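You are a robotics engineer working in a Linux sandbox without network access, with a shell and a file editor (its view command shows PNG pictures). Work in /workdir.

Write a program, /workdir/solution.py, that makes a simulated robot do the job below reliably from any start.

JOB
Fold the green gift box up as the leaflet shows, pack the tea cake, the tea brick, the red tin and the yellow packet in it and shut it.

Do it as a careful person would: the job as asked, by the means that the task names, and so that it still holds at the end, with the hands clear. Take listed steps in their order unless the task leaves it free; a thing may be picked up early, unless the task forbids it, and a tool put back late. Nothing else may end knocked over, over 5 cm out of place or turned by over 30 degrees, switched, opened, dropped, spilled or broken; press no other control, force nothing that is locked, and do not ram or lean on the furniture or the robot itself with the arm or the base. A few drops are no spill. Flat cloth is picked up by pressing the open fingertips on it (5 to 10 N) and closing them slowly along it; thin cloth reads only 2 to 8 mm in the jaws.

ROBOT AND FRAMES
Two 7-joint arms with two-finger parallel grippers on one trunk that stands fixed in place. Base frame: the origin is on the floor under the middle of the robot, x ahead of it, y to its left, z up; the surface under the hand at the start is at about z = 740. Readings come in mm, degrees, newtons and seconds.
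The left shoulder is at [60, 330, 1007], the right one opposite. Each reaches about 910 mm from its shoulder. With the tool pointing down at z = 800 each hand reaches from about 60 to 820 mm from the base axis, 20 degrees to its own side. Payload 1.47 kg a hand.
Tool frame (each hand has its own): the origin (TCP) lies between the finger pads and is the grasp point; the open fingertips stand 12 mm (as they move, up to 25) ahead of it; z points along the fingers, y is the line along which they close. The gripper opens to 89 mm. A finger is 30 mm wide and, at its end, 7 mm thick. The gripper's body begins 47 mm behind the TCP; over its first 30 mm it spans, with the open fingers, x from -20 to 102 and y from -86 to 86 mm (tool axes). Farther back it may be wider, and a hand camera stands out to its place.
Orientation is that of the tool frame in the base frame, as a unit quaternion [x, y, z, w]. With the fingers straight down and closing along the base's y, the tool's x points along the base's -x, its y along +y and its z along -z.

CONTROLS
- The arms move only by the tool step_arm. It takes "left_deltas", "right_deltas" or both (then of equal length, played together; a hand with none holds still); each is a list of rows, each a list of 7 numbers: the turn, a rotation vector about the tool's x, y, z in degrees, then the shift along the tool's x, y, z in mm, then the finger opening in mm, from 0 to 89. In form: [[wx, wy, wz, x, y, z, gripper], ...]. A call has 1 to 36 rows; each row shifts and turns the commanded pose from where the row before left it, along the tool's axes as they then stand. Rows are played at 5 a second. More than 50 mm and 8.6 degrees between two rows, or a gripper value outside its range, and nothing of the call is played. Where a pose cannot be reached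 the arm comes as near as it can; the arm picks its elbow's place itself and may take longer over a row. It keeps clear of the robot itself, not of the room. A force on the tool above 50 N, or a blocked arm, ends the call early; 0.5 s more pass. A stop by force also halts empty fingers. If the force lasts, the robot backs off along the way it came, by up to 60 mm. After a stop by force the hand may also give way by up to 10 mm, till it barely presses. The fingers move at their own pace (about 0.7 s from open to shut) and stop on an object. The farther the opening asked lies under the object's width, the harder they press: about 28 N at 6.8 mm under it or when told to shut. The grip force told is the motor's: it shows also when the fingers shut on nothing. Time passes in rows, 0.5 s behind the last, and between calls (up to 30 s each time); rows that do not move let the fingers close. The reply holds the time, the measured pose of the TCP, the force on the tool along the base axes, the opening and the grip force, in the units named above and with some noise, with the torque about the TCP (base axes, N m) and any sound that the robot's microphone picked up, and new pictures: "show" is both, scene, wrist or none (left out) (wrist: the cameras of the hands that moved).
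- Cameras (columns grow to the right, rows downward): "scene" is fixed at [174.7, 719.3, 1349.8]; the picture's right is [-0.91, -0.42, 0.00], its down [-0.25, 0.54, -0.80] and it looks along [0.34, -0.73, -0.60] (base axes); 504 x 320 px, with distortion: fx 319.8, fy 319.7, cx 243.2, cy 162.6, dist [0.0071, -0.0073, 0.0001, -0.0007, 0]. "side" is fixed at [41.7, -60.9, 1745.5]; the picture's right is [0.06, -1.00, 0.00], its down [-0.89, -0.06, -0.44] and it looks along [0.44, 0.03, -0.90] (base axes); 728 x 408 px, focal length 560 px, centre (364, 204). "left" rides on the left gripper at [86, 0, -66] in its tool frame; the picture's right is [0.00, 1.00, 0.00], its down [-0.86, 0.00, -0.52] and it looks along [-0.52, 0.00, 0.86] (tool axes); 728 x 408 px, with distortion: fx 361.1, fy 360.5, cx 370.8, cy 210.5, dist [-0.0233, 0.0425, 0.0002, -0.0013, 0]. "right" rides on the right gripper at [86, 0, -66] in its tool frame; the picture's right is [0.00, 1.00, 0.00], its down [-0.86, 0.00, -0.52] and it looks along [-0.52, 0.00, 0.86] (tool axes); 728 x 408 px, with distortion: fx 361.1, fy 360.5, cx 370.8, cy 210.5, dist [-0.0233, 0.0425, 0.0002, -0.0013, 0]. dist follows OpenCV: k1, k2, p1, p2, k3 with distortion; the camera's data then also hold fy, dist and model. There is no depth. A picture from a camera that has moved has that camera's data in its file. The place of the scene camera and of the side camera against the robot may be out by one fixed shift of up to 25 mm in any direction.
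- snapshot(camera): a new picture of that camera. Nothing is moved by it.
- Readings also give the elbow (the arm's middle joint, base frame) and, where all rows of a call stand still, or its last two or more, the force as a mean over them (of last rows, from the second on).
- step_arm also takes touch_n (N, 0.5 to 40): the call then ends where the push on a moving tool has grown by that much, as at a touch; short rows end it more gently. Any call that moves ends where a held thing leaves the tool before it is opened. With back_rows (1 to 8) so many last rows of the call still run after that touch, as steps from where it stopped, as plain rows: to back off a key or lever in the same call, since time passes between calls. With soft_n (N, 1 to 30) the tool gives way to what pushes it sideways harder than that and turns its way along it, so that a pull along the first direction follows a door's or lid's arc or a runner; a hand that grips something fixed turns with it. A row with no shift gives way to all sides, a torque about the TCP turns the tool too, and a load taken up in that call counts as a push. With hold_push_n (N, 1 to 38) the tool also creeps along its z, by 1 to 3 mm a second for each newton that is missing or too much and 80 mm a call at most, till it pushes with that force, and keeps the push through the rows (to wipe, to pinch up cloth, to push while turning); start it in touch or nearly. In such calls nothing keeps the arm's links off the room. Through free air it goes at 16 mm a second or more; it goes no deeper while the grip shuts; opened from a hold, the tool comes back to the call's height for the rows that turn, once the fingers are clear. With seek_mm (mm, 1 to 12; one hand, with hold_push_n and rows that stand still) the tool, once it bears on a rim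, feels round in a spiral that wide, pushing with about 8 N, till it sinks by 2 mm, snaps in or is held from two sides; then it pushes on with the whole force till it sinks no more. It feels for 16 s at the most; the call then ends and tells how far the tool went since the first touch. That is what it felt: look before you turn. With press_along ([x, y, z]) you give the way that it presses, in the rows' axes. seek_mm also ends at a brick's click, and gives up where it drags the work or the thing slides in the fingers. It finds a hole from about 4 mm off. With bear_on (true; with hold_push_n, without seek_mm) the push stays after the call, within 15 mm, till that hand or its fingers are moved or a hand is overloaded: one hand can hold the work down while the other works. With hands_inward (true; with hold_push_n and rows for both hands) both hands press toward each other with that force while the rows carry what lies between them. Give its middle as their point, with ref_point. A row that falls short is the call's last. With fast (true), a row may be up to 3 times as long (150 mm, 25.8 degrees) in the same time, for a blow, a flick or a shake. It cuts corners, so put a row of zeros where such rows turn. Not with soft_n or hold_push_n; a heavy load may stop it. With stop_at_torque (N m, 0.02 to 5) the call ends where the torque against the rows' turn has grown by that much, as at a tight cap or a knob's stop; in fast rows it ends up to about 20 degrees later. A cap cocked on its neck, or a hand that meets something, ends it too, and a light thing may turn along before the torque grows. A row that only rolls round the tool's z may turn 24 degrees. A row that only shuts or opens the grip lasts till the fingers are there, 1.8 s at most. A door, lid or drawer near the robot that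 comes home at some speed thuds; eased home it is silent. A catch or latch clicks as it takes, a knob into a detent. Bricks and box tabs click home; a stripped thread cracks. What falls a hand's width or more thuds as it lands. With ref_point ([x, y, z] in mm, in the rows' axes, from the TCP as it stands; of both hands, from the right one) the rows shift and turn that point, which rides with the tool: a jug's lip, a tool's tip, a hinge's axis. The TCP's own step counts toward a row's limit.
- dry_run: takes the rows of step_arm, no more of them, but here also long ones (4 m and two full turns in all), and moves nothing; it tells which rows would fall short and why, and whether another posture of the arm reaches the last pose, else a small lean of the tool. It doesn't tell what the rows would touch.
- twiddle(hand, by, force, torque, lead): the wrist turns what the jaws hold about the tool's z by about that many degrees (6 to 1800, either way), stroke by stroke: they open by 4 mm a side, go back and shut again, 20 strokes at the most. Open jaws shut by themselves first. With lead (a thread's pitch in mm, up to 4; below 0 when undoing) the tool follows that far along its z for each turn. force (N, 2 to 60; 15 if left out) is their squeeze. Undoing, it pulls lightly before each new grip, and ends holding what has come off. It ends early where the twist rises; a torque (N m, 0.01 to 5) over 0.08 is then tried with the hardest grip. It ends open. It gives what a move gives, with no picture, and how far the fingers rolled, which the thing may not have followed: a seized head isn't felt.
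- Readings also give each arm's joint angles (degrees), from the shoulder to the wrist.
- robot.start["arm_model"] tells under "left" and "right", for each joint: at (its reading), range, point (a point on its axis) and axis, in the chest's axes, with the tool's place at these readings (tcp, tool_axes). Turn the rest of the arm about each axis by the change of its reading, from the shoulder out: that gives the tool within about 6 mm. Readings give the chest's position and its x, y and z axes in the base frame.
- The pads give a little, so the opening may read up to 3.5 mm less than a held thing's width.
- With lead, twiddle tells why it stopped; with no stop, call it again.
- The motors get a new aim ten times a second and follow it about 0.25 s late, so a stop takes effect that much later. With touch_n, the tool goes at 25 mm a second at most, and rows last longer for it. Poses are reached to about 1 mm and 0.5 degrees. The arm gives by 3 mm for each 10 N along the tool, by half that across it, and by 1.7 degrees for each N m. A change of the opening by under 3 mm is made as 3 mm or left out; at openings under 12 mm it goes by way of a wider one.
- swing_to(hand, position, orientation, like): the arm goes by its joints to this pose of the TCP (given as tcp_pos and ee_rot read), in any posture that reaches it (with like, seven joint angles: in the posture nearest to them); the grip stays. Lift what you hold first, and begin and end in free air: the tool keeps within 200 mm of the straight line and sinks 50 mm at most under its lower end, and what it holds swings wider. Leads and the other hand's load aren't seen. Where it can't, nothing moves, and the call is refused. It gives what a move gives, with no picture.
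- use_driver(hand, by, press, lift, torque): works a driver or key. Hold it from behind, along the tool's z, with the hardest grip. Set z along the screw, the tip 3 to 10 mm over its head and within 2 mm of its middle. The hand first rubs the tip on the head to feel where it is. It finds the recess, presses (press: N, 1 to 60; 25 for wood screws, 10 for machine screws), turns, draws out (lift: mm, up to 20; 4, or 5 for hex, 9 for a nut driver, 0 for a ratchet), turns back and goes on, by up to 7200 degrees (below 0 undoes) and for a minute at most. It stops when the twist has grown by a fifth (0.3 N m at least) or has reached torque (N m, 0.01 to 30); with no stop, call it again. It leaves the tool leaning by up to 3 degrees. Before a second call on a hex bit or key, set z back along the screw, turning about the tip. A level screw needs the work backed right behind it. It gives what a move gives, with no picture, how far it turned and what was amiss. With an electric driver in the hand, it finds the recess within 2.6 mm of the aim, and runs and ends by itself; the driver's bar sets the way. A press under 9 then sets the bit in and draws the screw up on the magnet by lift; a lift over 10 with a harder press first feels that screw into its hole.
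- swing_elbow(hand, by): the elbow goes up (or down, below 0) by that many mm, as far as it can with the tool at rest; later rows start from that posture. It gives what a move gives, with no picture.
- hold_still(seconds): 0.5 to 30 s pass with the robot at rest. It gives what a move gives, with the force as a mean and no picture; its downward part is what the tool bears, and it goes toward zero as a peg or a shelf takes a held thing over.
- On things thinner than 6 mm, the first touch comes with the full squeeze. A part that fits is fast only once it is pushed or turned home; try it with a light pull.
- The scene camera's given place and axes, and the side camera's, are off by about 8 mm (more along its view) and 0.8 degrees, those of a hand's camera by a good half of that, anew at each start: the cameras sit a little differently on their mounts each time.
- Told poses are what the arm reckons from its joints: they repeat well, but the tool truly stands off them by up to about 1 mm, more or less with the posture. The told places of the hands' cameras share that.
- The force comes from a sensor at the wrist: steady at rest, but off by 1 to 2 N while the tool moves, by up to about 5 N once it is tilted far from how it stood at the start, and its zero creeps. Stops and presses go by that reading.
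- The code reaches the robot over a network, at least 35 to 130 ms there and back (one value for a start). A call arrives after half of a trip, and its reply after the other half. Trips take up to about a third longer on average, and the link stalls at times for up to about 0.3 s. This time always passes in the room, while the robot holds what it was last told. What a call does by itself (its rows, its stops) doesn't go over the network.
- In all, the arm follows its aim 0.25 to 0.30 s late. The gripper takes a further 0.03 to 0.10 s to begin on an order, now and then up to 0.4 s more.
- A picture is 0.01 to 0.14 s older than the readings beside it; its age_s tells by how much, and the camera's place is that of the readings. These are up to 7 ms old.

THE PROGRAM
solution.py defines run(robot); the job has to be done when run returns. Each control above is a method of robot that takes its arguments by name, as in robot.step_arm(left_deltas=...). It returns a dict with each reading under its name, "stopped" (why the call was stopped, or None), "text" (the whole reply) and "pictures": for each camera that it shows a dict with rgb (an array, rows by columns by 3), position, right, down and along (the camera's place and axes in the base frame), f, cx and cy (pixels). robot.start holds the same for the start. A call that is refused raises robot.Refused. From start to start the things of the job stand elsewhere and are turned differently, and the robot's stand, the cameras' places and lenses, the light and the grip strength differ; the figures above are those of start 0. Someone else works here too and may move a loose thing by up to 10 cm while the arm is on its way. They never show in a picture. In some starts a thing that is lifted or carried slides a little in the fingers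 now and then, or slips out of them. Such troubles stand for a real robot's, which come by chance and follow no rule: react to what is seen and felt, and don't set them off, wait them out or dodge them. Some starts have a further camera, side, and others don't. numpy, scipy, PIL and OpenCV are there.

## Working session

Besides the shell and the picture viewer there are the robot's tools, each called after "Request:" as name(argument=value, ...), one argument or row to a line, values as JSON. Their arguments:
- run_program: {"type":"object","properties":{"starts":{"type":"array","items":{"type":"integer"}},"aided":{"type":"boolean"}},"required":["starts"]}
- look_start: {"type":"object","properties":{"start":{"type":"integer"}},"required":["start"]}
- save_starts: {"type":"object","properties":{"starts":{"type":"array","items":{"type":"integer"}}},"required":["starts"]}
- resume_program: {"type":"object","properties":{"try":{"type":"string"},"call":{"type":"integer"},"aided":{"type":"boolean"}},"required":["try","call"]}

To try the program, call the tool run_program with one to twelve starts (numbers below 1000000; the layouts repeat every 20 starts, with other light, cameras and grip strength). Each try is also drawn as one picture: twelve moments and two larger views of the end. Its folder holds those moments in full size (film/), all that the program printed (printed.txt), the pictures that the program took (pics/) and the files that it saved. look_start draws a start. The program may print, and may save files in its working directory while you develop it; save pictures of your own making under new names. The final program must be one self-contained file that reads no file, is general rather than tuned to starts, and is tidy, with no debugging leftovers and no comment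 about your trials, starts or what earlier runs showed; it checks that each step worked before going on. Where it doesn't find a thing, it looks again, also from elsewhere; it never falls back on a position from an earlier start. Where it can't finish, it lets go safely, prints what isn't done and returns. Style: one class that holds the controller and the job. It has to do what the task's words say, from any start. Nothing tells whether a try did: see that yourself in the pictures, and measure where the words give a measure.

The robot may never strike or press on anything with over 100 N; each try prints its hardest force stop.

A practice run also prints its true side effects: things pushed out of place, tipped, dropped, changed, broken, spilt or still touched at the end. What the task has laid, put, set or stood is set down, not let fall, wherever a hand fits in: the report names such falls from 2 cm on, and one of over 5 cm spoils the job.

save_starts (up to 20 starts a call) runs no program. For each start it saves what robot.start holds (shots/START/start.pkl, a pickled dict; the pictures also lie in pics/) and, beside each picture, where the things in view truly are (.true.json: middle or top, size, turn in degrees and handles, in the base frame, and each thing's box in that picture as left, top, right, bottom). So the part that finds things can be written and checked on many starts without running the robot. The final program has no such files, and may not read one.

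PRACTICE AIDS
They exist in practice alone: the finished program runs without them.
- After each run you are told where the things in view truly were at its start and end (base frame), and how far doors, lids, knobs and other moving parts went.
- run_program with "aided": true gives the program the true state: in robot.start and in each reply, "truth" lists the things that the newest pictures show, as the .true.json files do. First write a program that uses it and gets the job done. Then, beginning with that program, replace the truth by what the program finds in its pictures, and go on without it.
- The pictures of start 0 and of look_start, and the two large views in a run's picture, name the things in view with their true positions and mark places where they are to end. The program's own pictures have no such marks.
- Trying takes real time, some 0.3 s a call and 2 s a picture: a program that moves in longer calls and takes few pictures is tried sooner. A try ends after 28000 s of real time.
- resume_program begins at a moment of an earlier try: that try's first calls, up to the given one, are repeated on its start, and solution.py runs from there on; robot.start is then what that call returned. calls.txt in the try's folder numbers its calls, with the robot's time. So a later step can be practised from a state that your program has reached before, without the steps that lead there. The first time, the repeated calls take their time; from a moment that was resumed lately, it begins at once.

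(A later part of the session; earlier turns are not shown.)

```bash
cd /workdir; cat src/00_head.py src/10_const.py src/12_model.py src/20_arm.py
```

```text
"""Folds the green gift box, packs the four teas in it and shuts it.

Box frame: origin on the table under the middle of the box's floor, y toward the lid, z up.
Lengths are in mm, angles in degrees, forces in N.
"""
import re
from collections import namedtuple
from contextlib import suppress
from functools import partial
from itertools import product

import cv2
import numpy as np
from scipy.spatial.distance import cdist
from scipy.spatial.transform import Rotation

X, Y, Z = np.eye(3)
HANDS = ("left", "right")
OTHER = {"left": "right", "right": "left"}

# A way point: the place of the fingertips' middle, the tool's axes and the opening.
Pose = namedtuple("Pose", "tip axes gap")
# How an arm can work through way points: the first of them, their widest opening and the joint angles above and at them.
Plan = namedtuple("Plan", "merit hand flipped start gap trail")
# A panel on a level crease: a point on the crease, the way it points while flat, its length and how far to bend it.
Flap = namedtuple("Flap", "name crease out length overfold")
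# A step of the job: what to do, how to tell that it is done and the groups of creases that it may leave at any angle.
Step = namedtuple("Step", "goal action done doubtful")


class Failure(Exception):
    """A step that could not be done."""


def sind(angle):
    return np.sin(np.radians(angle))


def cosd(angle):
    return np.cos(np.radians(angle))


def unit(vector):
    return np.asarray(vector, float) / np.linalg.norm(vector)


def turn(axis, angle):
    return Rotation.from_rotvec(unit(axis) * np.radians(angle)).as_matrix()


def wrap(angle, period=360):
    return (angle + period / 2) % period - period / 2


def aim(along, camera_side):
    """Tool axes with the fingers along one direction and the camera toward another."""
    z = unit(along)
    x = unit(camera_side - z * (camera_side @ z))
    return np.column_stack([x, np.cross(z, x), z])


def tip_lead(gap):
    """How far the fingertips stand ahead of the TCP at an opening."""
    return float(np.interp(gap, [0, 15, 30, 50, 70, 89], [24.1, 24.8, 24.6, 22.6, 18.6, 12.2]))
# Balls that cover a hand, its camera and its wrist: x, y, z in the tool frame and the radius.
HAND_BALLS = [(0, -22, -78, 35), (0, 22, -78, 35), (0, 0, -115, 44), (-40, 0, -105, 27), (95, 0, -82, 26),
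              (62, 0, -118, 16), (0, 0, -155, 44), (0, 0, -195, 48), (0, 0, -245, 54)]
MOST_GIVE = 35.0  # An arm that stays much farther behind its aim counts as blocked.
LEAFLET_WIDTH, LEAFLET_HEIGHT, LEAFLET_LEAN = 420.0, 265.0, 28.0

CARD, WALL, LID = 3.0, 50.0, 153.0
# A crease springs back to about three fifths of the angle that it was bent to.
# The wings and the tuck stay a little short of square, for their spring is what holds the lid shut.
SIDES = [Flap("right side", np.array([86.5, 0, 1.5]), X, 47.5, 153), Flap("left side", np.array([-86.5, 0, 1.5]), -X, 47.5, 153)]
WINGS = [Flap("right wing", np.array([82, 219, 1.5]), X, 39, 139), Flap("left wing", np.array([-82, 219, 1.5]), -X, 39, 139)]
TUCK = Flap("tuck", np.array([0, 281.5, 1.5]), Y, 40, 140)
FRONT = Flap("front", np.array([0, -81.6, 1.5]), -Y, 100, 90)
INNER = Flap("inner", np.array([0, -135, 2]), -Y, 46.5, 180)
EAR_OVERFOLD = {1: 152, -1: 145}
# The creases that stay fixed once the front wall's tabs are home.
LOCKED = {"front": 90, "top": 87, "inner": 93, "right side": 90, "left side": 90, "right front ear": 90, "left front ear": 90}
# How far each crease has to stay bent for the next steps to work.
LEAST_FOLD = {"right side": 86, "left side": 86, "right back ear": 85, "left back ear": 85, "right front ear": 78, "left front ear": 78,
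              "front": 82, "right wing": 81.5, "left wing": 81.5, "tuck": 73, "back": 82}

def mirrored(half):
    """The outline of a panel that is symmetric in x, from its right half."""
    return half + [(-x, y) for x, y in half[::-1]]


def both_sides(name, parent, outline):
    return {"right " + name: (parent.format("right"), outline),
            "left " + name: (parent.format("left"), [(-x, y) for x, y in outline[::-1]])}


# The flat blank: each panel's parent and outline. Its crease runs from the first corner to the last, the panel to the right.
PANELS = {"floor": (None, mirrored([(86.5, -81.6), (86.5, 81.6)])),
          "front": ("floor", mirrored([(-89, -81.6), (-89, -128.7)])),
          "top": ("front", mirrored([(-85, -128.7), (-84.5, -135.4)])),
          "inner": ("top", mirrored([(-84.5, -135.4), (-81.5, -181.5), (-66, -181.5), (-63, -184.5), (-33, -184.5), (-30, -181.5)])),
          "back": ("floor", mirrored([(87.3, 81.6), (87.3, 128.5)])),
          "lid": ("back", mirrored([(83, 128.5), (83, 281.5)])),
          "tuck": ("lid", mirrored([(78, 281.5), (66, 322)])),
          **both_sides("side", "floor", [(86.5, -78.2), (134.2, -78.2), (134.2, 78.2), (86.5, 78.2)]),
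          **both_sides("front ear", "{} side", [(90.5, -78.2), (90.5, -138.8), (122.3, -138.8), (132.4, -119.5), (132.4, -78.2)]),
          **both_sides("back ear", "{} side", [(132.4, 78.2), (132.4, 112.5), (122.5, 132.8), (90.5, 132.8), (90.5, 78.2)]),
          **both_sides("wing", "lid", [(82, 135.8), (91, 137.5), (105, 149.5), (113.5, 162), (121.5, 178.5), (121.5, 261.2), (82, 276.5)])}
WOOD = np.array([160, 115, 62])  # Pictures are balanced so that the table has this colour.

# A hand camera's picture, free of distortion: its colours, where they are not hidden, and the camera's lens, place and axes.
Sight = namedtuple("Sight", "hand rgb clear lens place axes")
# Where a pattern matches best (base frame), and how well on a scale up to 1.
Match = namedtuple("Match", "score spot heading")


def ramp(value, low, high):
    return np.clip((value - low) / (high - low), 0, 1)


def shares(rgb):
    return np.moveaxis(rgb / (rgb.sum(axis=-1, keepdims=True) + 10), -1, 0)


def greenness(rgb):
    red, green, _ = shares(rgb)
    return ramp(green - red, -0.095, 0.08)


def redness(rgb):
    red, green, blue = shares(rgb)
    return ramp(red - 2 * green + blue, 0, 0.08)


def yellowness(rgb):
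    _, green, blue = shares(rgb)
    return ramp(green - blue, 0.18, 0.22) * (1 - greenness(rgb))


def whiteness(rgb):
    return ramp(shares(rgb)[2], 0.22, 0.25) * ramp(greenness(rgb), 0.9, 0.6) * (1 - redness(rgb)) * ramp(rgb[..., 1], 70, 100)


def woodness(rgb):
    return ramp(np.abs(shares(rgb) - shares(WOOD)[:, None, None]).max(axis=0), 0.055, 0.035)


def ink(rgb):
    """Dark marks on a ground of the table's colour."""
    ground = cv2.morphologyEx(rgb, cv2.MORPH_CLOSE, np.ones((13, 13)))
    return ramp(1 - rgb[..., 0] / (ground[..., 0] + 1), 0.06, 0.35) * cv2.erode(woodness(ground), np.ones((5, 5)))


def spans(x, y, length, width, grown=0.0):
    return (np.abs(x) < length / 2 + grown) & (np.abs(y) < width / 2 + grown)


# Patterns tell, at places in a thing's own frame, where a colour should be and where it should not.

def blank_pattern(x, y):
    inside = spans(x, y + 3, 268, 272) | spans(x, y - 218, 242, 100) | spans(x, y - 50, 166, 466) | spans(x, y - 300, 144, 42)
    return inside, spans(x, y - 68, 268, 506, 25) & ~inside


def leaflet_pattern(x, y):
    """The white margin along the leaflet's foot; x points to its back."""
    inside = spans(x - 10, y, 20, LEAFLET_WIDTH)
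    return inside, spans(x + 5, y, 50, LEAFLET_WIDTH + 120) & ~inside


def edge_pattern(x, y):
    """The table's front edge."""
    return spans(x - 12, y, 24, 1000), spans(x + 12, y, 24, 1000)


def rim(beyond):
    return np.abs(beyond + 3.5) < 3.5, np.abs(beyond - 3.5) < 3.5


def round_rim(diameter):
    return lambda x, y: rim(np.hypot(x, y) - diameter / 2)


def square_rim(length, width):
    return lambda x, y: rim(np.maximum(np.abs(x) - length / 2, np.abs(y) - width / 2))


def brick_pattern(x, y):
    """The brick has the table's colour: what shows there are its emblem, its lettering and its shaded rim."""
    marks = (np.hypot(x / 8, (y - 4) / 4.5) < 1) | spans(x, y + 9.5, 36, 5) | (spans(x, y, 58, 42, 1.5) & ~spans(x, y, 58, 42))
    return marks, spans(x, y, 58, 42) & ~marks


# What shows of a thing: a pattern in a colour at some heights, the turn that leaves it the same, the least score to trust
# and whether it only shows against the green card.
Sign = namedtuple("Sign", "colour pattern heights period least on_card", defaults=[False])
# A tea: the width that goes between the fingers, the turn that leaves it the same (0: any), its place in the box and its signs.
Tea = namedtuple("Tea", "name width symmetry place signs")
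TEAS = [Tea("tea cake", 56, 0, (-36, -31), [Sign(whiteness, round_rim(56), [15], 1, 0.55)]),
        Tea("tea brick", 42, 180, (38, -30), [Sign(woodness, square_rim(58, 42), [22], 180, 0.6, True),
                                               Sign(ink, brick_pattern, [19], 360, 0.22)]),
        Tea("red tin", 53, 0, (-36, 37), [Sign(redness, round_rim(53), [CARD, 21], 1, 0.38)]),
        Tea("yellow packet", 50, 90, (37, 38.5), [Sign(yellowness, square_rim(50, 50), [CARD, 21], 90, 0.38)])]

OVERVIEWS = [(420, 270), (600, 380), (330, 440)]
PLACE_DOUBT = {"x": 100, "y": 100, "yaw": 20}
MOUNT_DOUBT = dict(enumerate([5, 5, 7, 0.5, 0.5, 0.5]))
class GiftBoxJob:
    """The controller of both arms and the job."""

    def __init__(self, robot):
        self.robot = robot
        self.state = robot.start
        self.table = 740.0
        self.origin, self.yaw = np.zeros(2), 0.0
        self.folds = {name: 0.0 for name in PANELS if name != "floor"}
        self.locked, self.clicks, self.alarms = {}, 0, 0
        self.leaflet, self.table_edge = None, 0.0
        self.teas, self.set_down, self.sights = {}, {}, []
        self.tints, self.mounts = {}, {hand: np.zeros(6) for hand in HANDS}
        self.chain = {hand: self.read_chain(hand) for hand in HANDS}
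        self.gap = {hand: float(np.clip(self.state[hand + "_gripper_width"], 0, 89)) for hand in HANDS}
        self.aimed = {hand: self.measured(hand) for hand in HANDS}
        self.flipped = {hand: False for hand in HANDS}
        self.zero = {hand: np.zeros(3) for hand in HANDS}
        self.corners = np.zeros((1, 3))
        self.followed, self.failed, self.holder = [], [], None

    # ---- readings and frames

    def measured(self, hand):
        return (np.array(self.state[hand + "_tcp_pos"], float),
                Rotation.from_quat(self.state[hand + "_ee_rot"]).as_matrix())

    def joints(self, hand):
        return np.array(self.state[hand + "_joint angles"], float)

    def width(self, hand):
        return self.state[hand + "_gripper_width"]

    def force(self, hand):
        """The force on the tool along the box's axes."""
        return turn(Z, -self.yaw) @ (np.array(self.state[hand + "_ft_force"]) - self.zero[hand])

    def to_base(self, points):
        return np.asarray(points, float) @ turn(Z, self.yaw).T + [*self.origin, self.table]

    def to_box(self, points):
        return (np.asarray(points, float) - [*self.origin, self.table]) @ turn(Z, self.yaw)

    def tcp_of(self, pose, flipped):
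        axes = turn(Z, self.yaw) @ pose.axes * ([-1, -1, 1] if flipped else 1)
        return self.to_base(pose.tip) - axes[:, 2] * tip_lead(pose.gap), axes, pose.gap

    def pose(self, hand, aimed=True):
        """The commanded or the measured pose of a hand in the box frame."""
        tcp, axes = self.aimed[hand] if aimed else self.measured(hand)
        tip = self.to_box(tcp + axes[:, 2] * tip_lead(self.gap[hand]))
        return Pose(tip, turn(Z, -self.yaw) @ axes * ([-1, -1, 1] if self.flipped[hand] else 1), self.gap[hand])

    # ---- arm model

    def read_chain(self, hand):
        model = self.state["arm_model"][hand] if "arm_model" in self.state else ARM[hand]
        chest, place = np.array(self.state["chest axes"]).T, np.array(self.state["chest position"])
        axes = np.array([unit(chest @ axis) for axis in model["axis"]])
        return {"at": np.array(model["at"]), "range": np.array(model["range"]), "axes": axes,
                "cross": np.array([np.cross(np.eye(3), axis) for axis in axes]),
                "points": np.array(model["point"]) @ chest.T + place,
                "tcp": chest @ model["tcp"] + place, "tool": chest @ np.array(model["tool_axes"]).T}

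    def forward(self, hand, joints):
        """For rows of joint angles: the TCP, the tool's axes and each joint's point and axis."""
        chain, count = self.chain[hand], len(joints)
        turned, shift = np.tile(np.eye(3), (count, 1, 1)), np.zeros((count, 3))
        angles = np.radians(joints - chain["at"])[:, :, None, None]
        steps = np.eye(3) + np.sin(angles) * chain["cross"] + (1 - np.cos(angles)) * (chain["cross"] @ chain["cross"])
        points, axes = np.empty((count, 7, 3)), np.empty((count, 7, 3))
        for i in range(7):
            points[:, i], axes[:, i] = turned @ chain["points"][i] + shift, turned @ chain["axes"][i]
            turned = turned @ steps[:, i]
            shift = points[:, i] - turned @ chain["points"][i]
        return turned @ chain["tcp"] + shift, turned @ chain["tool"], points, axes

    def solve(self, hand, joints, tcp, axes, rounds=3):
        """Moves rows of joint angles the shortest way to a pose, as the robot does; also gives what is left over."""
        for _ in range(rounds):
            at, tool, points, hinges = self.forward(hand, joints)
            error = np.hstack([(tcp - at) / 300, Rotation.from_matrix(axes @ tool.transpose(0, 2, 1)).as_rotvec()])
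            jacobian = np.concatenate([np.cross(hinges, at[:, None] - points) / 300, hinges], axis=2)
            step = jacobian @ np.linalg.solve(jacobian.transpose(0, 2, 1) @ jacobian + 1e-4 * np.eye(6), error[..., None])
            step = np.degrees(step[..., 0])
            joints = joints + step / np.maximum(1, np.abs(step).max(axis=1, keepdims=True) / 20)
        return joints, 300 * np.abs(error).max(axis=1)

    def follow(self, hand, joints, track):
        """The joint angles along a track (steps, candidates, 7) and each candidate's room to its limits in degrees."""
        trail, room = [joints], np.full(len(joints), 90.0)
        low, high = self.chain[hand]["range"].T
        for tcp, axes, _ in track:
            joints, miss = self.solve(hand, joints, tcp, axes)
            room = np.min([room, (joints - low).min(axis=1), (high - joints).min(axis=1), joints[:, 3] - 25,
                           45 - np.abs(joints - trail[-1]).max(axis=1), np.where(miss < 3, 90, -miss)], axis=0)
            trail.append(joints)
        return np.array(trail[1:]), room

    def give(self, hand, force, joints=None):
        """How far beyond a thing the hand has to aim to push it with this force (box frame)."""
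        tcp, _, points, hinges = self.forward(hand, (self.joints(hand) if joints is None else joints)[None])
        levers = np.cross(hinges[0, :4], tcp[0] - points[0, :4]) @ turn(Z, self.yaw)
        return (0.21 * np.eye(3) + 1.08e-6 * levers.T @ levers) @ force

    def spheres(self, hand, joints, gap):
        """Balls that cover the hand and the arm, for rows of joint angles: their middles and radii."""
< truncated lines 314-331 >
... gap, other_joints=None, other_gap=None):
        """The least distance between the arms over rows of joint angles; the other arm stays put if none are given."""
        other = OTHER[hand]
        if other_joints is None:
            other_joints, other_gap = self.joints(other)[None], self.gap[other]
        (ours, radii), (theirs, their_radii) = self.spheres(hand, joints, gap), self.spheres(other, other_joints, other_gap)
        return (np.linalg.norm(ours[:, :, None] - theirs[:, None], axis=3) - radii[:, None] - their_radii).min()

    def from_leaflet(self, points):
        """Distance of points (base frame) from the leaflet and its stand."""
        if self.leaflet is None:
            return np.full(points.shape[:-1], 1e3)
        local = (points - [*self.leaflet.spot, self.table]) @ turn(Z, self.leaflet.heading)
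        outside = np.stack([local[..., 2] * sind(LEAFLET_LEAN) - local[..., 0] * cosd(LEAFLET_LEAN),
                            np.abs(local[..., 1]) - LEAFLET_WIDTH / 2, local[..., 2] - LEAFLET_HEIGHT], axis=-1)
        return np.linalg.norm(np.maximum(outside, 0), axis=-1) + np.minimum(outside.max(axis=-1), 0)

    # ---- motion

    @staticmethod
    def row_count(start, goal, step, swing):
        angle = np.degrees(Rotation.from_matrix(start[1].T @ goal[1]).magnitude())
        return int(max(np.linalg.norm(goal[0] - start[0]) / step, angle / swing)) + 1

    @staticmethod
    def between(start, goal, count):
        spin = Rotation.from_matrix(start[1].T @ goal[1]).as_rotvec()
        return [(start[0] + share * (goal[0] - start[0]), start[1] @ Rotation.from_rotvec(share * spin).as_matrix(), goal[2])
                for share in np.arange(1, count + 1) / count]

    def track(self, start, goals, step=45.0, swing=8.0):
        """Cuts straight moves between TCP poses into rows of at most so many mm and degrees."""
        return [row for a, b in zip([start, *goals], goals) for row in self.between(a, b, self.row_count(a, b, step, swing))]

    def present(self, hand):
        return (*self.aimed[hand], self.gap[hand])

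    def play(self, tracks, carrying=False, **options):
        """Plays equally long tracks of TCP poses for one hand or both; tells whether they ran to their end."""
        first, slips = 0, 0
        while first < max(map(len, tracks.values())):
            deltas = {}
            for hand, track in tracks.items():
                rows = deltas[hand + "_deltas"] = []
                for goal in track[first:first + 36]:
                    last = self.aimed[hand]
                    spin = Rotation.from_matrix(last[1].T @ goal[1]).as_rotvec(degrees=True)
                    shift = last[1].T @ (goal[0] - last[0])
                    spin, shift = spin / max(1, np.linalg.norm(spin) / 8.5), shift / max(1, np.linalg.norm(shift) / 49)
                    self.aimed[hand] = last[0] + last[1] @ shift, last[1] @ Rotation.from_rotvec(spin, degrees=True).as_matrix()
                    self.gap[hand] = float(np.clip(goal[2], 0, 89))
                    rows.append([*map(float, spin), *map(float, shift), self.gap[hand]])
            self.state = self.robot.step_arm(**deltas, **options)
            self.clicks += sum(line.count("click") for line in self.state["text"].splitlines() if line.startswith("heard"))
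            stop = self.state["stopped"] or ""
            if not stop and "out of reach" not in self.state["text"]:
                first += 36
                continue
            pushes = {hand: [self.present(hand)] * 2 for hand in HANDS
                      if hand not in tracks and np.linalg.norm(self.aimed[hand][0] - self.measured(hand)[0]) > 3}
            self.aimed.update({hand: self.measured(hand) for hand in (HANDS if stop else tracks)})
            if "touch_n" not in options and "left the tool" not in stop: log("CUT", [l[-110:] for l in self.state["text"].split("\n") if "out of reach" in l], self.state["stopped"]) #D
            if ("limit" in stop or "blocked" in stop) and not carrying:
                raise Failure("a hand met too much resistance")
            # Card that a finger merely lets go of counts as a lost thing too, which is no reason to stop.
            row = re.search(r"row (\d+)", stop)
            if carrying or "left the tool" not in stop or slips > 5:
                return False
            # A stop ends the other hand's push, too.
            if pushes:
                self.play(pushes, carrying=True)
            first, slips = first + (max(int(row[1]) - 1, 0) if row else len(rows) - 1), slips + 1
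        return True

    def move_both(self, ways, step=45.0, swing=8.0, **options):
        """Moves hands together through their way points in the box frame; tells whether they got to the last."""
        goals = {hand: [self.present(hand)] + [self.tcp_of(pose, self.flipped[hand]) for pose in way] for hand, way in ways.items()}
        counts = np.max([[self.row_count(a, b, step, swing) for a, b in zip(poses, poses[1:])] for poses in goals.values()], axis=0)
        return self.play({hand: [row for a, b, count in zip(poses, poses[1:], counts) for row in self.between(a, b, count)]
                          for hand, poses in goals.items()}, **options)

    def move(self, hand, way, **options):
        return self.move_both({hand: way}, **options)

    def shift(self, hand, by, gap=None, **options):
        now = self.pose(hand)
        return self.move(hand, [Pose(now.tip + by, now.axes, now.gap if gap is None else gap)], **options)

    def rest(self, hand, rows=2):
        self.move(hand, [self.pose(hand)] * rows)

    # ---- getting from place to place

    def headroom(self):
        """The height at which the TCP passes over everything but the leaflet."""
        return self.table + max(150, self.corners[:, 2].max() + 60)

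    def raised(self, pose):
        return (np.array([*pose[0][:2], max(pose[0][2], self.headroom())]), *pose[1:])

    def postures(self, hand, tcp, axes):
        """Joint angles that reach a pose, with the elbow from upright to well out."""
        reach = tcp - self.chain[hand]["points"][0]
        bearing = np.degrees(np.arctan2(reach[1], reach[0])) * (1 if hand == "right" else -1)
        seeds = np.array([[bearing + out, lift, -out, 120, wrist, 60, 0]
                          for out, lift, wrist in ((0, 5, 0), (65, -20, -20), (75, -50, -50))], float)
        _, tool, _, hinges = self.forward(hand, seeds)
        seeds[:, 6] = np.degrees(np.arctan2((np.cross(tool[:, :, 0], axes[:, 0]) * hinges[:, 6]).sum(axis=1), tool[:, :, 0] @ axes[:, 0]))
        joints, miss = self.solve(hand, seeds, tcp, axes, 20)
        joints[:, 6] = wrap(joints[:, 6])
        return joints[miss < 3]

    def plans(self, hand, way, flips=(False, True)):
        """The postures in which an arm can work through way points, best first; those that just failed count less."""
        found, gap = [], max(pose.gap for pose in way)
        for flipped in flips:
            goals = [self.tcp_of(pose, flipped) for pose in way]
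            goals.insert(0, self.raised(goals[0]))
            seeds = self.postures(hand, *goals[0][:2])
            if len(seeds):
                trails, room = self.follow(hand, seeds, self.track(goals[0], goals))
                marks = np.cumsum([self.row_count(a, b, 45, 8) for a, b in zip([goals[0], *goals], goals)]) - 1
                for i, joints in enumerate(seeds):
                    merit = min(room[i], self.clearance(hand, trails[:, i], gap), 25) - np.abs(joints - self.joints(hand)).max() / 80
                    failures = sum(plan.hand == hand and np.abs(plan.trail[1] - trails[marks[1], i]).max() < 6 for plan in self.failed)
                    found.append(Plan(max(merit - 4 * min(failures, 2), min(merit, 0)), hand, flipped, way[0], gap, trails[marks, i]))
        return sorted(found, key=lambda plan: -plan.merit)

    def best_plan(self, ways, hands=HANDS, flips=(False, True)):
        """The best plan for any of these hands and ways, and its way; each way comes with a handicap, the least first."""
        found = []
        for handicap, way in ways:
            if any(entry[0] > 24 - handicap for entry in found):
                break
            found += [(plan.merit - handicap, plan, way) for hand in hands for plan in self.plans(hand, way, flips)[:1]]
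        merit, plan, way = max(found, key=lambda entry: entry[0], default=(0, None, None))
        if plan is None or plan.merit < -6:
            raise Failure("no arm reaches the place for the next step")
        log("plan", plan.hand, "%.0f" % plan.merit, plan.flipped, round(plan.merit - merit)) if merit < 18 else 0 #D
        return plan, way

    def best_pair(self, choices, push=0 * Z):
        """The best plans for both hands to work together, and their ways.

        A choice holds ways for one hand, which then has to push so, and ways for the other, each under a label.
        Earlier ones are preferred.
        """
        found = []
        for (rank, (first_ways, second_ways)), hand in product(enumerate(choices), HANDS):
            if any(entry[0] > 22 - 3 * rank for entry in found):
                break
            firsts, seconds = ([(plan, index, label) for index, (label, way) in enumerate(ways) for plan in self.plans(arm, way)[:4]
                                if plan.merit > -10] for arm, ways in ((hand, first_ways), (OTHER[hand], second_ways)))
            for (first, i, first_label), (second, j, second_label) in product(firsts, seconds):
                trail = first.trail if len(first.trail) == len(second.trail) else first.trail[-1:]
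                apart = self.apart(hand, trail, first.gap, second.trail, second.gap)
                merit = min(first.merit, second.merit, apart - 5) + (first.merit + second.merit + min(apart, 80)) / 20
                strain = max(np.linalg.norm(self.give(hand, push, first.trail[-1])) - MOST_GIVE + 3, 0)
                found.append((merit - i - j - 3 * rank - strain, (first, second), (first_label, second_label), (round(apart), rank, i, j)))
        merit, plans, labels, info = max(found, key=lambda entry: entry[0], default=(-99, None, None, 0))
        log("pair %.0f" % merit, plans and (plans[0].hand, round(plans[0].merit), round(plans[1].merit), *info)) #D
        if merit < -12:
            raise Failure("the arms don't reach the places for the next step together")
        return plans, labels

    @staticmethod
    def resting(roll, outward=0):
        """Joint angles that hold a hand high up at its own side."""
        return np.array([-10 - outward, -20, 0, 130, 0, 70, roll], float)

    def room_along(self, hand, stops, gap):
        """The least distance to anything while an arm swings through these postures."""
        trail = np.vstack([np.linspace(a, b, 14) for a, b in zip([self.joints(hand), *stops], stops)])[2:-1]
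        middles, radii = self.spheres(hand, trail, gap)
        above = (middles[:, :, 2] - radii).min() - (self.headroom() - 85)
        return min(self.clearance(hand, trail, gap), self.apart(hand, trail, gap) - 10, above)

    def rise(self, hand):
        if self.aimed[hand][0][2] < self.headroom() - 5:
            self.play({hand: self.track(self.present(hand), [self.raised(self.present(hand))])})

    def routes(self, hand, goal):
        """Postures to swing through on the way to one, the route with most room first."""
        before, after = self.resting(self.joints(hand)[6]), self.resting(goal[6])
        higher = [self.solve(hand, joints[None], at[0] + 110 * Z, axes[0], 8)[0][0] for joints in (self.joints(hand), goal)
                  for at, axes, _, _ in [self.forward(hand, joints[None])]]
        routes = [[], higher[1:], higher, [before], [after], [before, after], [after, higher[1]], [higher[0], before, after, higher[1]]]
        return sorted(routes, key=lambda stops: 2 * len(stops) - min(self.room_along(hand, stops + [goal], self.gap[hand]), 25))

    def travel(self, plan, alone=True):
        """Goes over the top to where a plan begins; a hand that works alone sends the other out of its way."""
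        hand, goal = plan.hand, plan.trail[0]
        self.followed.append(plan)
        self.rise(hand)
        direct = np.vstack([np.linspace(self.joints(hand), goal, 10)[3:], plan.trail])
        if alone and self.apart(hand, direct, max(plan.gap, self.gap[hand])) < 30:
            self.park(OTHER[hand], plan)
        above = self.raised(self.tcp_of(plan.start, plan.flipped))
        for attempt in range(4):
            if all(self.swing(hand, stop) for stop in self.routes(hand, goal)[attempt]) and self.swing(hand, goal, above):
                break
        else:
            raise Failure(f"the {hand} arm finds no way to its place")
        self.flipped[hand] = plan.flipped
        if not self.move(hand, [plan.start] * 4):
            raise Failure(f"the {hand} hand was stopped on its way")
        log("arrived", hand, self.measured(hand)[0] - self.aimed[hand][0]) if np.linalg.norm(self.measured(hand)[0] - self.aimed[hand][0]) > 2.5 else 0 #D
        log("posture", hand, self.joints(hand) - plan.trail[1]) if np.abs(self.joints(hand) - plan.trail[1]).max() > 15 else 0 #D
        self.zero[hand], self.aimed[hand] = np.array(self.state[hand + "_ft_force"]), self.measured(hand)
        return hand

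    def swing(self, hand, joints, target=None):
        """Takes an arm by its joints to a posture, or to the nearest one with the TCP at a target; tells whether it got there."""
        tcp, axes = target[:2] if target else (part[0] for part in self.forward(hand, joints[None])[:2])
        if np.abs(joints - self.joints(hand)).max() < 3:
            return True
        try:
            self.state = self.robot.swing_to(hand=hand, position=tcp.tolist(), like=joints.tolist(),
                                             orientation=Rotation.from_matrix(axes).as_quat().tolist())
        except self.robot.Refused as refusal:
            log("swing refused", hand, str(refusal)[:150], self.joints(hand), joints) #D
            return False
        self.aimed[hand] = self.measured(hand)
        if self.state["stopped"] or np.linalg.norm(self.aimed[hand][0] - tcp) > 15: log("swing stopped", hand, self.state["text"][:300], self.joints(hand), joints) #D
        if self.state["stopped"]:
            self.aimed[OTHER[hand]] = self.measured(OTHER[hand])
            raise Failure(f"the {hand} arm was stopped on its way")
        return np.linalg.norm(self.aimed[hand][0] - tcp) < 15

    def park(self, hand, plan=None):
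        """Takes a hand out of the way to its own side, farther out if the other hand's plan needs it."""
        self.rise(hand)
        for outward in (0, 20, 40):
            joints = self.resting(self.joints(hand)[6], outward)
            if plan is None or self.apart(hand, joints[None], self.gap[hand], plan.trail, plan.gap) > 40:
                break
        self.swing(hand, joints)
```

```bash
cd /workdir; cat src/28_hold.py src/30_fold.py
```

```text
    # ---- holding and sliding the box

    @staticmethod
    def pressing(spot, away, lean, lift=0.0, gap=60):
        """Open fingertips on the card at a spot, or so high over it, with the hand leaning one way."""
        return Pose(spot + (15 * sind(lean) + lift) * Z, aim(-cosd(lean) * Z - sind(lean) * away, away), gap)

    def press(self, hand, down, force):
        """Sets a hovering hand on the card and pushes with a force (box frame), as far as the arm brings it up."""
        self.move(hand, [down._replace(tip=down.tip + 8 * Z)], step=25)
        force = force * min(1, (MOST_GIVE - 3) / np.linalg.norm(self.give(hand, force)))
        self.move(hand, [down._replace(tip=down.tip + lift) for lift in (3 * Z, self.give(hand, force))], step=4)
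        if self.state["stopped"] or self.force(hand)[2] < -0.4 * force[2]:
            self.rep('no press', [hand], []) #D
            raise Failure("the box is not under the hand as it should be")
        lacking = force + self.force(hand)
        if np.linalg.norm(lacking) > 4:
            self.push_more(hand, lacking)
        self.rep('press', [hand], []) #D

    def push_more(self, hand, force):
        """Adds a force to the push of a hand."""
        at = self.pose(hand, aimed=False).tip
        beyond = self.pose(hand).tip - at + self.give(hand, force)
        self.move(hand, [self.pose(hand)._replace(tip=at + beyond * min(1, MOST_GIVE / np.linalg.norm(beyond)))], step=2)

    def hold_down(self, choices, force, gap=60):
        """One hand presses the card to the table while the other goes to its work; gives that hand and its way's label.

        A choice holds a spot to press on, the way that the hand may lean and the other hand's ways.
        """
        (holder, worker), (down, label) = self.best_pair([
            ([(self.pressing(spot, away, lean, 0, gap), [self.pressing(spot, away, lean, lift, gap) for lift in (70, 0)])
              for lean in (15, 30, 0)], ways) for spot, away, ways in choices], force)
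        return self.take_places(holder, worker, down, force), label

    def take_places(self, holder, worker, down, force):
        """Follows two plans: one hand goes to press on the box, then the other, which is given, to its work."""
        self.holder = holder.hand
        self.confirm(self.travel(holder))
        self.press(holder.hand, down, force)
        self.confirm(self.travel(worker, alone=False))
        return worker.hand

    def let_go(self, hand):
        now = self.pose(hand, aimed=False)
        self.move(hand, [now, Pose(now.tip + 70 * Z, now.axes, min(now.gap + 4, 89))], step=25)

    def slid(self, points, slide, share=1.0):
        """Where points of the box come to (base frame) when it is slid by x and y and turned about its middle."""
        middle = self.to_base([0, 68, 0])
        return (self.to_base(points) - middle) @ turn(Z, share * slide[2]).T + middle + share * np.array([*slide[:2], 0])

    def best_slide(self):
        """The least slide that brings every flap within easy reach and clear of the leaflet, with the box on the table."""
        edges = np.array([flap.crease + flap.length * flap.out for flap in (*SIDES, *WINGS, TUCK, INNER)]
                         + [(x, y, 0) for x in (-125, 125) for y in (-115, 115)])
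        body = np.array([(x, y, 0) for x in (-85, 85) for y in (-85, 240)])
        shoulders = np.array([self.chain[hand]["points"][0, :2] for hand in HANDS])

        def cost(slide):
            points = self.slid(edges, slide)
            reach = np.linalg.norm(points[:, None, :2] - shoulders, axis=2).min(axis=1)
            faults = [reach.max() - 665, 300 - reach.min(), 235 - points[:, 0].min(), 55 - self.from_leaflet(points).min(),
                      3 * (abs(wrap(self.yaw + slide[2], 180)) - 28), 2 * (self.table_edge + 15 - self.slid(body, slide)[:, 0].min())]
            return 10 * np.maximum(faults, 0).sum() + np.hypot(*slide[:2]) + 4 * abs(slide[2]) + 120 * any(slide)

        return min(product(range(-210, 100, 15), range(-60, 61, 30), range(-30, 31, 5)), key=cost)

    def slide_box(self, slide):
        """Slides the blank under both hands."""
        toward = turn(Z, -self.yaw) @ -X

        def way(y, lean):
            down = self.pressing(np.array([0, y, CARD]) + 25 * toward, toward, lean)
            return [down._replace(tip=down.tip + 70 * Z)] + [
                Pose(self.to_box(self.slid(down.tip, slide, share)), turn(Z, share * slide[2]) @ down.axes, down.gap) for share in np.linspace(0, 1, 5)]

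        plans, ways = self.best_pair([[[(way(y, lean),) * 2 for lean in (0, 12, 24)] for y in (-20, 205)]])
        for plan, way in zip(plans, ways):
            self.confirm(self.travel(plan, alone=plan is plans[0]))
            self.press(plan.hand, way[1], -12 * Z)
        self.move_both({plan.hand: [pose._replace(tip=pose.tip + self.give(plan.hand, -12 * Z)) for pose in way[2:]]
                        for plan, way in zip(plans, ways)}, step=8, swing=2)
        self.rep('slid', HANDS, []) #D
        for hand in HANDS:
            self.let_go(hand)
        origin = self.slid(np.zeros(3), slide)
        self.expect({"x": origin[0], "y": origin[1], "yaw": self.yaw + slide[2]})

    def leeway(self, spots, slide):
        """How far teas at these spots would be out of the way of the sliding blank, and of the fingers at its flaps."""
        swept = np.vstack([self.slid(self.corners, slide, share) for share in np.linspace(0, 1, 8)])
        fingers = self.slid(np.array([flap.crease + (flap.length + 14) * flap.out + along * np.cross(flap.out, Z)
                                      for flap in (*SIDES, *WINGS, TUCK, INNER) for along in (-25, 0, 25)]), slide)
        return np.minimum(cdist(spots, swept[:, :2]).min(axis=1) - 42, cdist(spots, fingers[:, :2]).min(axis=1) - 52)

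    def in_the_way(self, slide):
        return [tea for tea in TEAS if tea.name in self.teas and not self.set_down.get(tea.name)
                and self.leeway([self.teas[tea.name].spot], slide)[0] < 0]

    def has_room(self):
        slide = self.best_slide()
        return not any(slide) and not self.in_the_way(slide)

    def make_room(self):
        """Sets teas aside that lie in the way, and slides the blank to where it can be folded."""
        slide = self.best_slide()
        log("slide", slide) #D
        for tea in self.in_the_way(slide):
            spots = self.teas[tea.name].spot + np.array(list(product(range(-200, 201, 10), repeat=2)))
            others = [seen.spot for name, seen in self.teas.items() if name != tea.name] + [self.box_middle()]
            spare = np.min([self.leeway(spots, slide) - 34, cdist(spots, others).min(axis=1) - 105, spots[:, 0] - self.table_edge - 70,
                            560 - np.abs(spots[:, 1]), self.from_leaflet(np.c_[spots, np.full(len(spots), self.table)]) - 110], axis=0)
            aside = spots[np.argmin(cdist(spots, [self.teas[tea.name].spot])[:, 0] - 10 * np.minimum(spare, 0))]
            self.carry(tea, self.to_box([*aside, self.table]), self.corners[:, 2].max() + 25, [None])
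        if any(slide):
            self.slide_box(slide)

    # ---- folding

    @staticmethod
    def at_edge(flap, angle, lean, gap, below=0.0, offset=0.0):
        """An open hand, leaning outward, whose outer finger meets a flap with its pad so far past the edge."""
        radial, normal = cosd(angle) * flap.out + sind(angle) * Z, cosd(angle) * Z - sind(angle) * flap.out
        along, across = -sind(lean) * flap.out - cosd(lean) * Z, cosd(lean) * flap.out - sind(lean) * Z
        edge = flap.crease + flap.length * radial - (1.5 if below else 0.7) * normal
        corner = edge + below * (along if angle + lean < 90 else -radial)
        return Pose(corner - across * gap / 2 + offset, aim(along, np.cross(flap.out, Z)), gap)

    def on_edge(self, hand, flap, angle, lean, gap, below, inward, upward):
        """The same, pushing toward the crease and round it with these forces."""
        force = upward * (cosd(angle) * Z - sind(angle) * flap.out) - inward * (cosd(angle) * flap.out + sind(angle) * Z)
        return self.at_edge(flap, angle, lean, gap, below, self.give(hand, force) + 0.1 * (force @ flap.out) * flap.out)

    def outline(self, flap, steps):
        """The way points of some steps (see on_edge), after one above the flap's edge."""
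        return [self.at_edge(flap, 0, 6, steps[0][2], 0, 15 * flap.out + 50 * Z)] + [self.at_edge(flap, *step[:4]) for step in steps]

    def feel_edge(self, hand, flap, gap):
        """Slides a fingertip over the table up to a flat flap's edge; gives the flap as it was felt to lie."""
        self.move(hand, [self.at_edge(flap, 0, 6, gap, 0, 10 * flap.out + up * Z) for up in (4, 4, -1.5, -1.5)])
        for inward in (3, 7, 11):
            self.move(hand, [self.at_edge(flap, 0, 6, gap, 0, self.give(hand, -3 * (Z + flap.out)) - Z - inward * flap.out)] * 2, step=4)
            self.rep('edge', [hand], []) #D
            push, off = self.force(hand) @ flap.out, self.pose(hand, aimed=False).tip - self.at_edge(flap, 0, 6, gap).tip
            if push > 5 and off[2] < 1.5:
                return flap._replace(crease=flap.crease + (off @ flap.out + 0.1 * push) * flap.out)
        raise Failure(f"the edge of the {flap.name} is not felt")

    def pry(self, hand, flap, lift):
        """Pushes a finger's pad against a flat flap's edge and lifts it by the friction there, so that a finger fits under it.

        Gives the flap as it was felt to lie.
        """
        gap, (angle, lean, last_gap) = lift[0][2], lift[-1][:3]
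        for push in (16, 18, 20):
            felt = flap = self.feel_edge(hand, flap, gap)
            for _ in range(3):
                self.move(hand, [self.on_edge(hand, felt, 0, 6, gap, 0, 16, -5)] * 3, step=4)
                self.rep('preload', [hand], []) #D
                lacking = push - self.force(hand) @ flap.out
                felt = felt._replace(crease=felt.crease - np.clip(0.4 * lacking, -2, 4) * flap.out)
                if -2 < lacking < 1.5:
                    break
            self.move(hand, [self.on_edge(hand, felt, *step) for step in lift], step=3.5, swing=4)
            self.rep('first', [hand], [flap.name, 'front', 'top'][:1 + 2 * (flap.name == 'inner')]) #D
            self.rest(hand)
            laden = self.force(hand)
            self.move(hand, [self.on_edge(hand, felt, angle - 15, 0.6 * lean, last_gap, 0, 3, 0),
                             self.at_edge(felt, 0.45 * angle, 0.45 * lean, last_gap, 0, 13 * flap.out)], step=9)
            self.rest(hand)
            log('   laden', laden, self.force(hand)) #D
            if np.linalg.norm(laden - self.force(hand)) > 1.2:
                return felt
        raise Failure(f"the {flap.name} slips off the finger")

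    @staticmethod
    def strokes(flap, lean):
        """Steps (see on_edge) that lift a flap off the table by its edge, and then bend it over by its face."""
        gap = min(flap.length + 8, 56)
        lift = [(0, np.degrees(3.6 / gap), gap, 0, 18, -2), (8, -3, gap, 0, 21, 2), (16, -2, gap + 4, 0, 24, 4),
                (25, 3, gap + 4, 0, 21, 4), (35, 8, gap + 4, 0, 19, 4), (45, 13, gap + 4, 0, 18, 4)]
        # Beyond 140 degrees a side's ears bear on the floor, and it takes more force.
        bend = [(15, 6, gap, 10, 3, 0), (25, 8, gap, 10, 7, 2), (35, 10, 40, 10, 8, 4), (50, 12, 32, 10, 6, 4), (65, 12, 24, 10, 5, 3),
                *((angle, 12 + (lean - 12) * share, 17, 11 - share, 0, 4 + 2 * share + np.clip(angle - 140, 0, 5) * ("side" in flap.name))
                  for angle, share in zip([*np.linspace(78, 124, 5), *np.linspace(132, flap.overfold, 3)], (0.2, 0.5, 0.8, *[1] * 5)))]
        return lift, bend

    def raise_flap(self, flap):
        """Holds the box down with one hand, while the other raises a flap and creases it, further if it sprang back too far."""
        def ways(offset):
            shifted = flap._replace(crease=flap.crease + offset, overfold=flap.overfold + 5 * (angle > 60))
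            return [((shifted, lean), self.outline(shifted, sum(self.strokes(shifted, lean), []))) for lean in (16, 5, 27)]

        angle, middle, along = self.folds[flap.name], np.array([*flap.crease[:2], CARD]), np.cross(flap.out, Z)
        hand, (flap, lean) = self.hold_down([(middle - 115 * flap.out, -flap.out, ways(0))] + [
            (middle - 98 * flap.out + 44 * way, way, ways(-24 * way)) for way in (along, -along)], 9 * flap.out - 38 * Z)
        lift, bend = self.strokes(flap, lean)
        bend = [step for step in bend if step[0] > min(angle, 70) - 25]
        if angle < 14:
            flap = self.pry(hand, flap, lift)
        else:
            self.move(hand, [self.at_edge(flap, *bend[0][:4], 10 * flap.out + 45 * Z)], step=10)
        self.move(hand, [self.at_edge(flap, *bend[0][:4], 10 * flap.out)], step=10)
        self.move(hand, [self.on_edge(hand, flap, *step) for step in bend[:-3]], step=6, swing=4)
        self.move(hand, [self.on_edge(hand, flap, *step) for step in bend[-3:]], step=1.5)
        self.rep('second', [hand], [flap.name]) #D
        self.state = self.robot.hold_still(seconds=8)
        self.move(hand, [self.at_edge(flap, *step[:4]) for step in bend[-4:-9:-1]], step=5)
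        self.move(hand, [self.at_edge(flap, 66, 8, 30, 10, up * Z) for up in (0, 40)], step=12)
        self.let_go(OTHER[hand])
        self.expect({flap.name: 0.6 * flap.overfold})

    @staticmethod
    def ear_way(side, end, wall, ear):
        """Way points for shut fingers to push an ear in; side and end are signs along x and y, wall and ear the creases' angles."""
        up, inward = cosd(wall) * side * X + sind(wall) * Z, cosd(wall) * Z - sind(wall) * side * X

        def pose(angle, clear=0.0, rise=0.0):
            along, normal = cosd(angle) * end * Y + sind(angle) * inward, cosd(angle) * inward - sind(angle) * end * Y
            roll = np.clip(angle, 45, 135) - 90
            facing = cosd(roll) * side * X + sind(roll) * end * Y
            tip = np.array([side * 86.5, end * 78.2, 1.5]) + 18 * up + 36 * along - (9 + clear) * normal
            return Pose(tip + rise * Z, aim(-Z, side * facing), 0)

        push = [pose(angle) for angle in np.linspace(0, EAR_OVERFOLD[end] + 8 * (ear > 60), 10)]
        return [pose(min(ear, 0), 26, 50), pose(min(ear, 0), 26), *push, pose(110), pose(76, 6), pose(76, 6, 55)]

    def fold_ears(self, end):
        """Turns in the two ears at the front (-1) or the back (1), as far as they aren't yet."""
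        ears = {f"{name} {'back' if end > 0 else 'front'} ear": (side, self.folds[name + " side"]) for name, side in (("right", 1), ("left", -1))}
        ways = {name: self.ear_way(side, end, wall, self.folds[name]) for name, (side, wall) in ears.items() if not self.folded(name)}
        spots = [110] if end < 0 else [-105, 220] if self.folds["front"] < 10 else [220]
        hand, _ = self.hold_down([(np.array([0, y, CARD]), np.sign(y) * Y, [(None, sum(ways.values(), []))]) for y in spots], -22 * Z)
        for name, way in ways.items():
            self.move(hand, way[:2])
            self.move(hand, way[2:-3], step=12)
            self.rep('over', [hand], [name]) #D
            self.state = self.robot.hold_still(seconds=6)
            self.move(hand, way[-3:], step=20)
            self.expect({name: 90})
        self.let_go(OTHER[hand])

    @staticmethod
    def forward_at(angle):
        """The way that a front panel points when it is raised by an angle."""
        return sind(angle) * Z - cosd(angle) * Y

    def over_wall(self, wall, gap, offset=0.0, lean=0.0):
        """Fingers, leaning inward, that reach down to just over the front wall's top crease, the outer pad on the card."""
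        up = self.forward_at(90 + lean)
        tip = FRONT.crease + 47.1 * self.forward_at(wall) + 0.7 * up + max(gap - CARD, 0) / 2 * np.cross(up, X)
        return Pose(tip + offset, aim(-up, -X), gap)

    def rolling(self, wall, bend):
        """The inner finger pushes the inner wall with the edge of its pad, while the outer one backs the front wall.

        wall is the front wall's angle, bend that of the two creases along its top together.
        """
        lengths = (47.1, 6.7, np.interp(bend, [80, 110, 150], [24, 34, 43]), 4.5)
        pad = FRONT.crease - 3 * (Y + Z) + sum(length * self.forward_at(wall + angle)
                                               for length, angle in zip(lengths, (0, min(0.8 * bend, 97), bend, bend - 90)))
        lean, inward = np.interp(bend, [60, 80, 98, 140], [10, 22, 22, 0]), self.forward_at(wall + 90)
        across = self.forward_at(180 - lean)
        gap = ((pad - FRONT.crease) @ inward + CARD / 2) / (across @ inward)
        return Pose(pad - gap / 2 * across, aim(self.forward_at(270 - lean), -X), gap)

    def squaring_way(self):
        """Way points for shut fingers to push both sides upright, which lean out after their ears were turned."""
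        over = self.corners[:, 2].max() + 20
        return [Pose(np.array([side * x, -45, z]), aim(-Z, -X), 0) for side in (1, -1)
                for x, z in ((130, over), (130, 38), (112, 38), (103.5, 38), (103.5, 38), (103.5, 38), (120, 38), (120, over))]

    def at_inner(self, wall, gap, reach, lean=0.0):
        """The same fingers, but so far up the inner wall."""
        return self.over_wall(wall, gap, 6.7 * self.forward_at(wall + 10) + reach * self.forward_at(90 + lean), lean)

    def creasing_ways(self, wall, bend):
        """Way points to stand the front panels up by the inner wall, to pinch them lower down and to fold the front wall out from there."""
        if wall + bend < 50:
            wall, reach, lean = 33, 31, -6
            enter = [self.at_edge(FRONT._replace(length=chord), angle, 12, 40, 11) for angle, chord in
                     ((9, 108), (9, 97), (14, 94), (22, 92), (35, 90))] + [self.at_inner(wall, 40, reach, lean)]
        else:
            reach, lean = 20, 0
            outside = min(self.corners[:, 1].min() - 10 - self.at_inner(wall, CARD, 0).tip[1], -10)
            enter = [(pose := self.at_inner(wall, 75, reach))._replace(tip=pose.tip + outside * Y + up * Z) for up in (65, 0)]
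        stand = [self.at_inner(wall, gap, reach, lean) for gap in (40, 30, 20, 12, 0, 0, 0)]
        stand += [self.at_inner(angle, 0, reach - 1) for angle in np.linspace(wall, 80, 5)[1:]]
        pinch = [self.at_inner(80, gap, reach - 1) for gap in (0, 15, 15)] + [self.over_wall(80, gap) for gap in (15, 15, 0, 0, 0)]
        crease = [self.over_wall(angle, 0, -inward * self.forward_at(angle), lean) for angle, lean, inward in
                  ((89, 0, 0), (89, 0, 0), (70, 0, 0), (55, 0, 1), (40, 3, 2), (25, 8, 3), (10, 18, 3), *[(10, 20, 3)] * 4, (28, 18, 0), (45, 16, 0))]
        return enter + stand + pinch, crease

    def rolling_ways(self):
        """Way points to get behind the creased front wall, to push it up and to roll the inner wall down."""
        push = [self.rolling(*angles) for angles in ((45, 60), (58, 70), (70, 78), (80, 83), (87, 86))]
        behind = ([self.over_wall(45, 56, up * Z - 14 * Y, 6) for up in (0, 0, 65)]
                  + [push[0]._replace(tip=push[0].tip - 25 * Y + up * Z) for up in (45, -5)])
        return behind, push, [self.rolling(*angles) for angles in ((88, 94), (88, 104), (88, 116), (89, 128), (90, 140), (90, 150))]

    @staticmethod
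    def astride(gap, offset=0.0):
        """Fingers down at the foot of the upright front wall, the outer one on its outer face."""
        return Pose(np.array([0, -83.1 + max(gap, 10) / 2, 4.5]) + offset, aim(-Z, -X), gap)

    def roll_front(self):
        """Raises the front wall and rolls the inner wall down over the ears; gives the hand, which is then astride the two.

        The inner wall only gets over the ears if the wall's top crease gives first, so that one is broken in beforehand.
        """
        wall, bend = self.folds["front"], self.folds["top"] + self.folds["inner"]
        lift = [(angle, lean, 56, 0, push, 2 * (angle > 0)) for angle, lean, push in
                ((0, 3.7, 18), (6, -1, 20), (14, -1, 22), (25, 4, 22), (35, 9, 20), (45, 15, 20), (56, 22, 20))]
        square, pried = self.squaring_way(), self.outline(INNER, lift) if wall + bend < 50 else []
        (pinch, crease), (behind, push, roll) = self.creasing_ways(wall, bend), self.rolling_ways()
        hand = self.hold_floor(square + pried + pinch + crease + behind + push + roll, -9 * Y - 36 * Z)
        names = ['front', 'top', 'inner', 'right side', 'left side', 'right front ear', 'left front ear'] #D
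        self.move(hand, square + (pried or pinch)[:1], step=25)
        self.rep('square', [hand], names) #D
        if 2 * wall + bend < 14:
            self.pry(hand, INNER, lift)
        self.push_more(OTHER[hand], 9 * Y + 10 * Z)
        self.move(hand, pinch, step=8)
        self.rep('pinch', [hand], names) #D
        if not 0.5 * CARD < self.width(hand) < 2 * CARD:
            raise Failure("the front wall is not between the fingers")
        self.move(hand, crease, step=5)
        self.move(hand, behind, step=20)
        self.rep('behind', [hand], names) #D
        self.move(hand, push, step=10)
        self.rep('up', [hand], names) #D
        if not self.move(hand, roll, step=4, touch_n=16):
            self.rep('jam', [hand], names) #D
            raise Failure("the inner wall catches on the ears")
        self.rep('roll', [hand], names) #D
        return hand

    def hold_floor(self, way, force):
        return self.hold_down([(np.array([0, 45, CARD]), Y, [(None, way)])], force, 30)[0]

    def clamp(self, hand):
        """Pinches the inner wall to the front wall; while its tabs stick on the floor, the pinch is eased up and rocked."""
        self.push_more(OTHER[hand], 6 * Y - 6 * Z)
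        self.move(hand, [self.astride(gap) for gap in (26, 26, 20, 20, 14, 14, 0, 0, 0, 0)])
        for _ in range(4):
            self.rep('clamp', [hand], ['front', 'top', 'inner']) #D
            if self.width(hand) < 2 * CARD:
                raise Failure("the front wall is not between the fingers")
            if self.width(hand) < 11:
                return
            self.move(hand, [self.astride(0, offset) for offset in (10 * Z, 10 * Z - 5 * Y, -5 * Y, 0, 0, 0)], step=2)
        raise Failure("the inner wall sticks on the floor")

    def fold_front(self):
        """Folds the inner wall down against the front wall, then presses on their top till both tabs have clicked home."""
        self.locked, self.clicks = {}, 0
        if self.folds["front"] < 78:
            hand = self.roll_front()
        else:
            way = [self.astride(56, up * Z - 4 * Y) for up in (80, 6)]
            hand = self.hold_floor(way, -26 * Z)
            self.move(hand, way, step=15)
        self.clamp(hand)
        self.move(hand, [self.astride(30, up * Z - 10 * Y) for up in (3, 3, 60)], step=25)
        for x, force in ((0, 25), (48, 35), (-48, 35)):
            if self.clicks < 2:
                self.move(hand, [self.astride(0, x * X + 60 * Z)] * 4)
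                self.press(hand, self.astride(0, x * X + 45.5 * Z), -force * Z)
                self.move(hand, [self.astride(0, x * X + 60 * Z)], step=10)
        self.rep('home %d' % self.clicks, [hand], ['front', 'top', 'inner']) #D
        self.let_go(OTHER[hand])
        self.locked = LOCKED
        self.expect(LOCKED)
```

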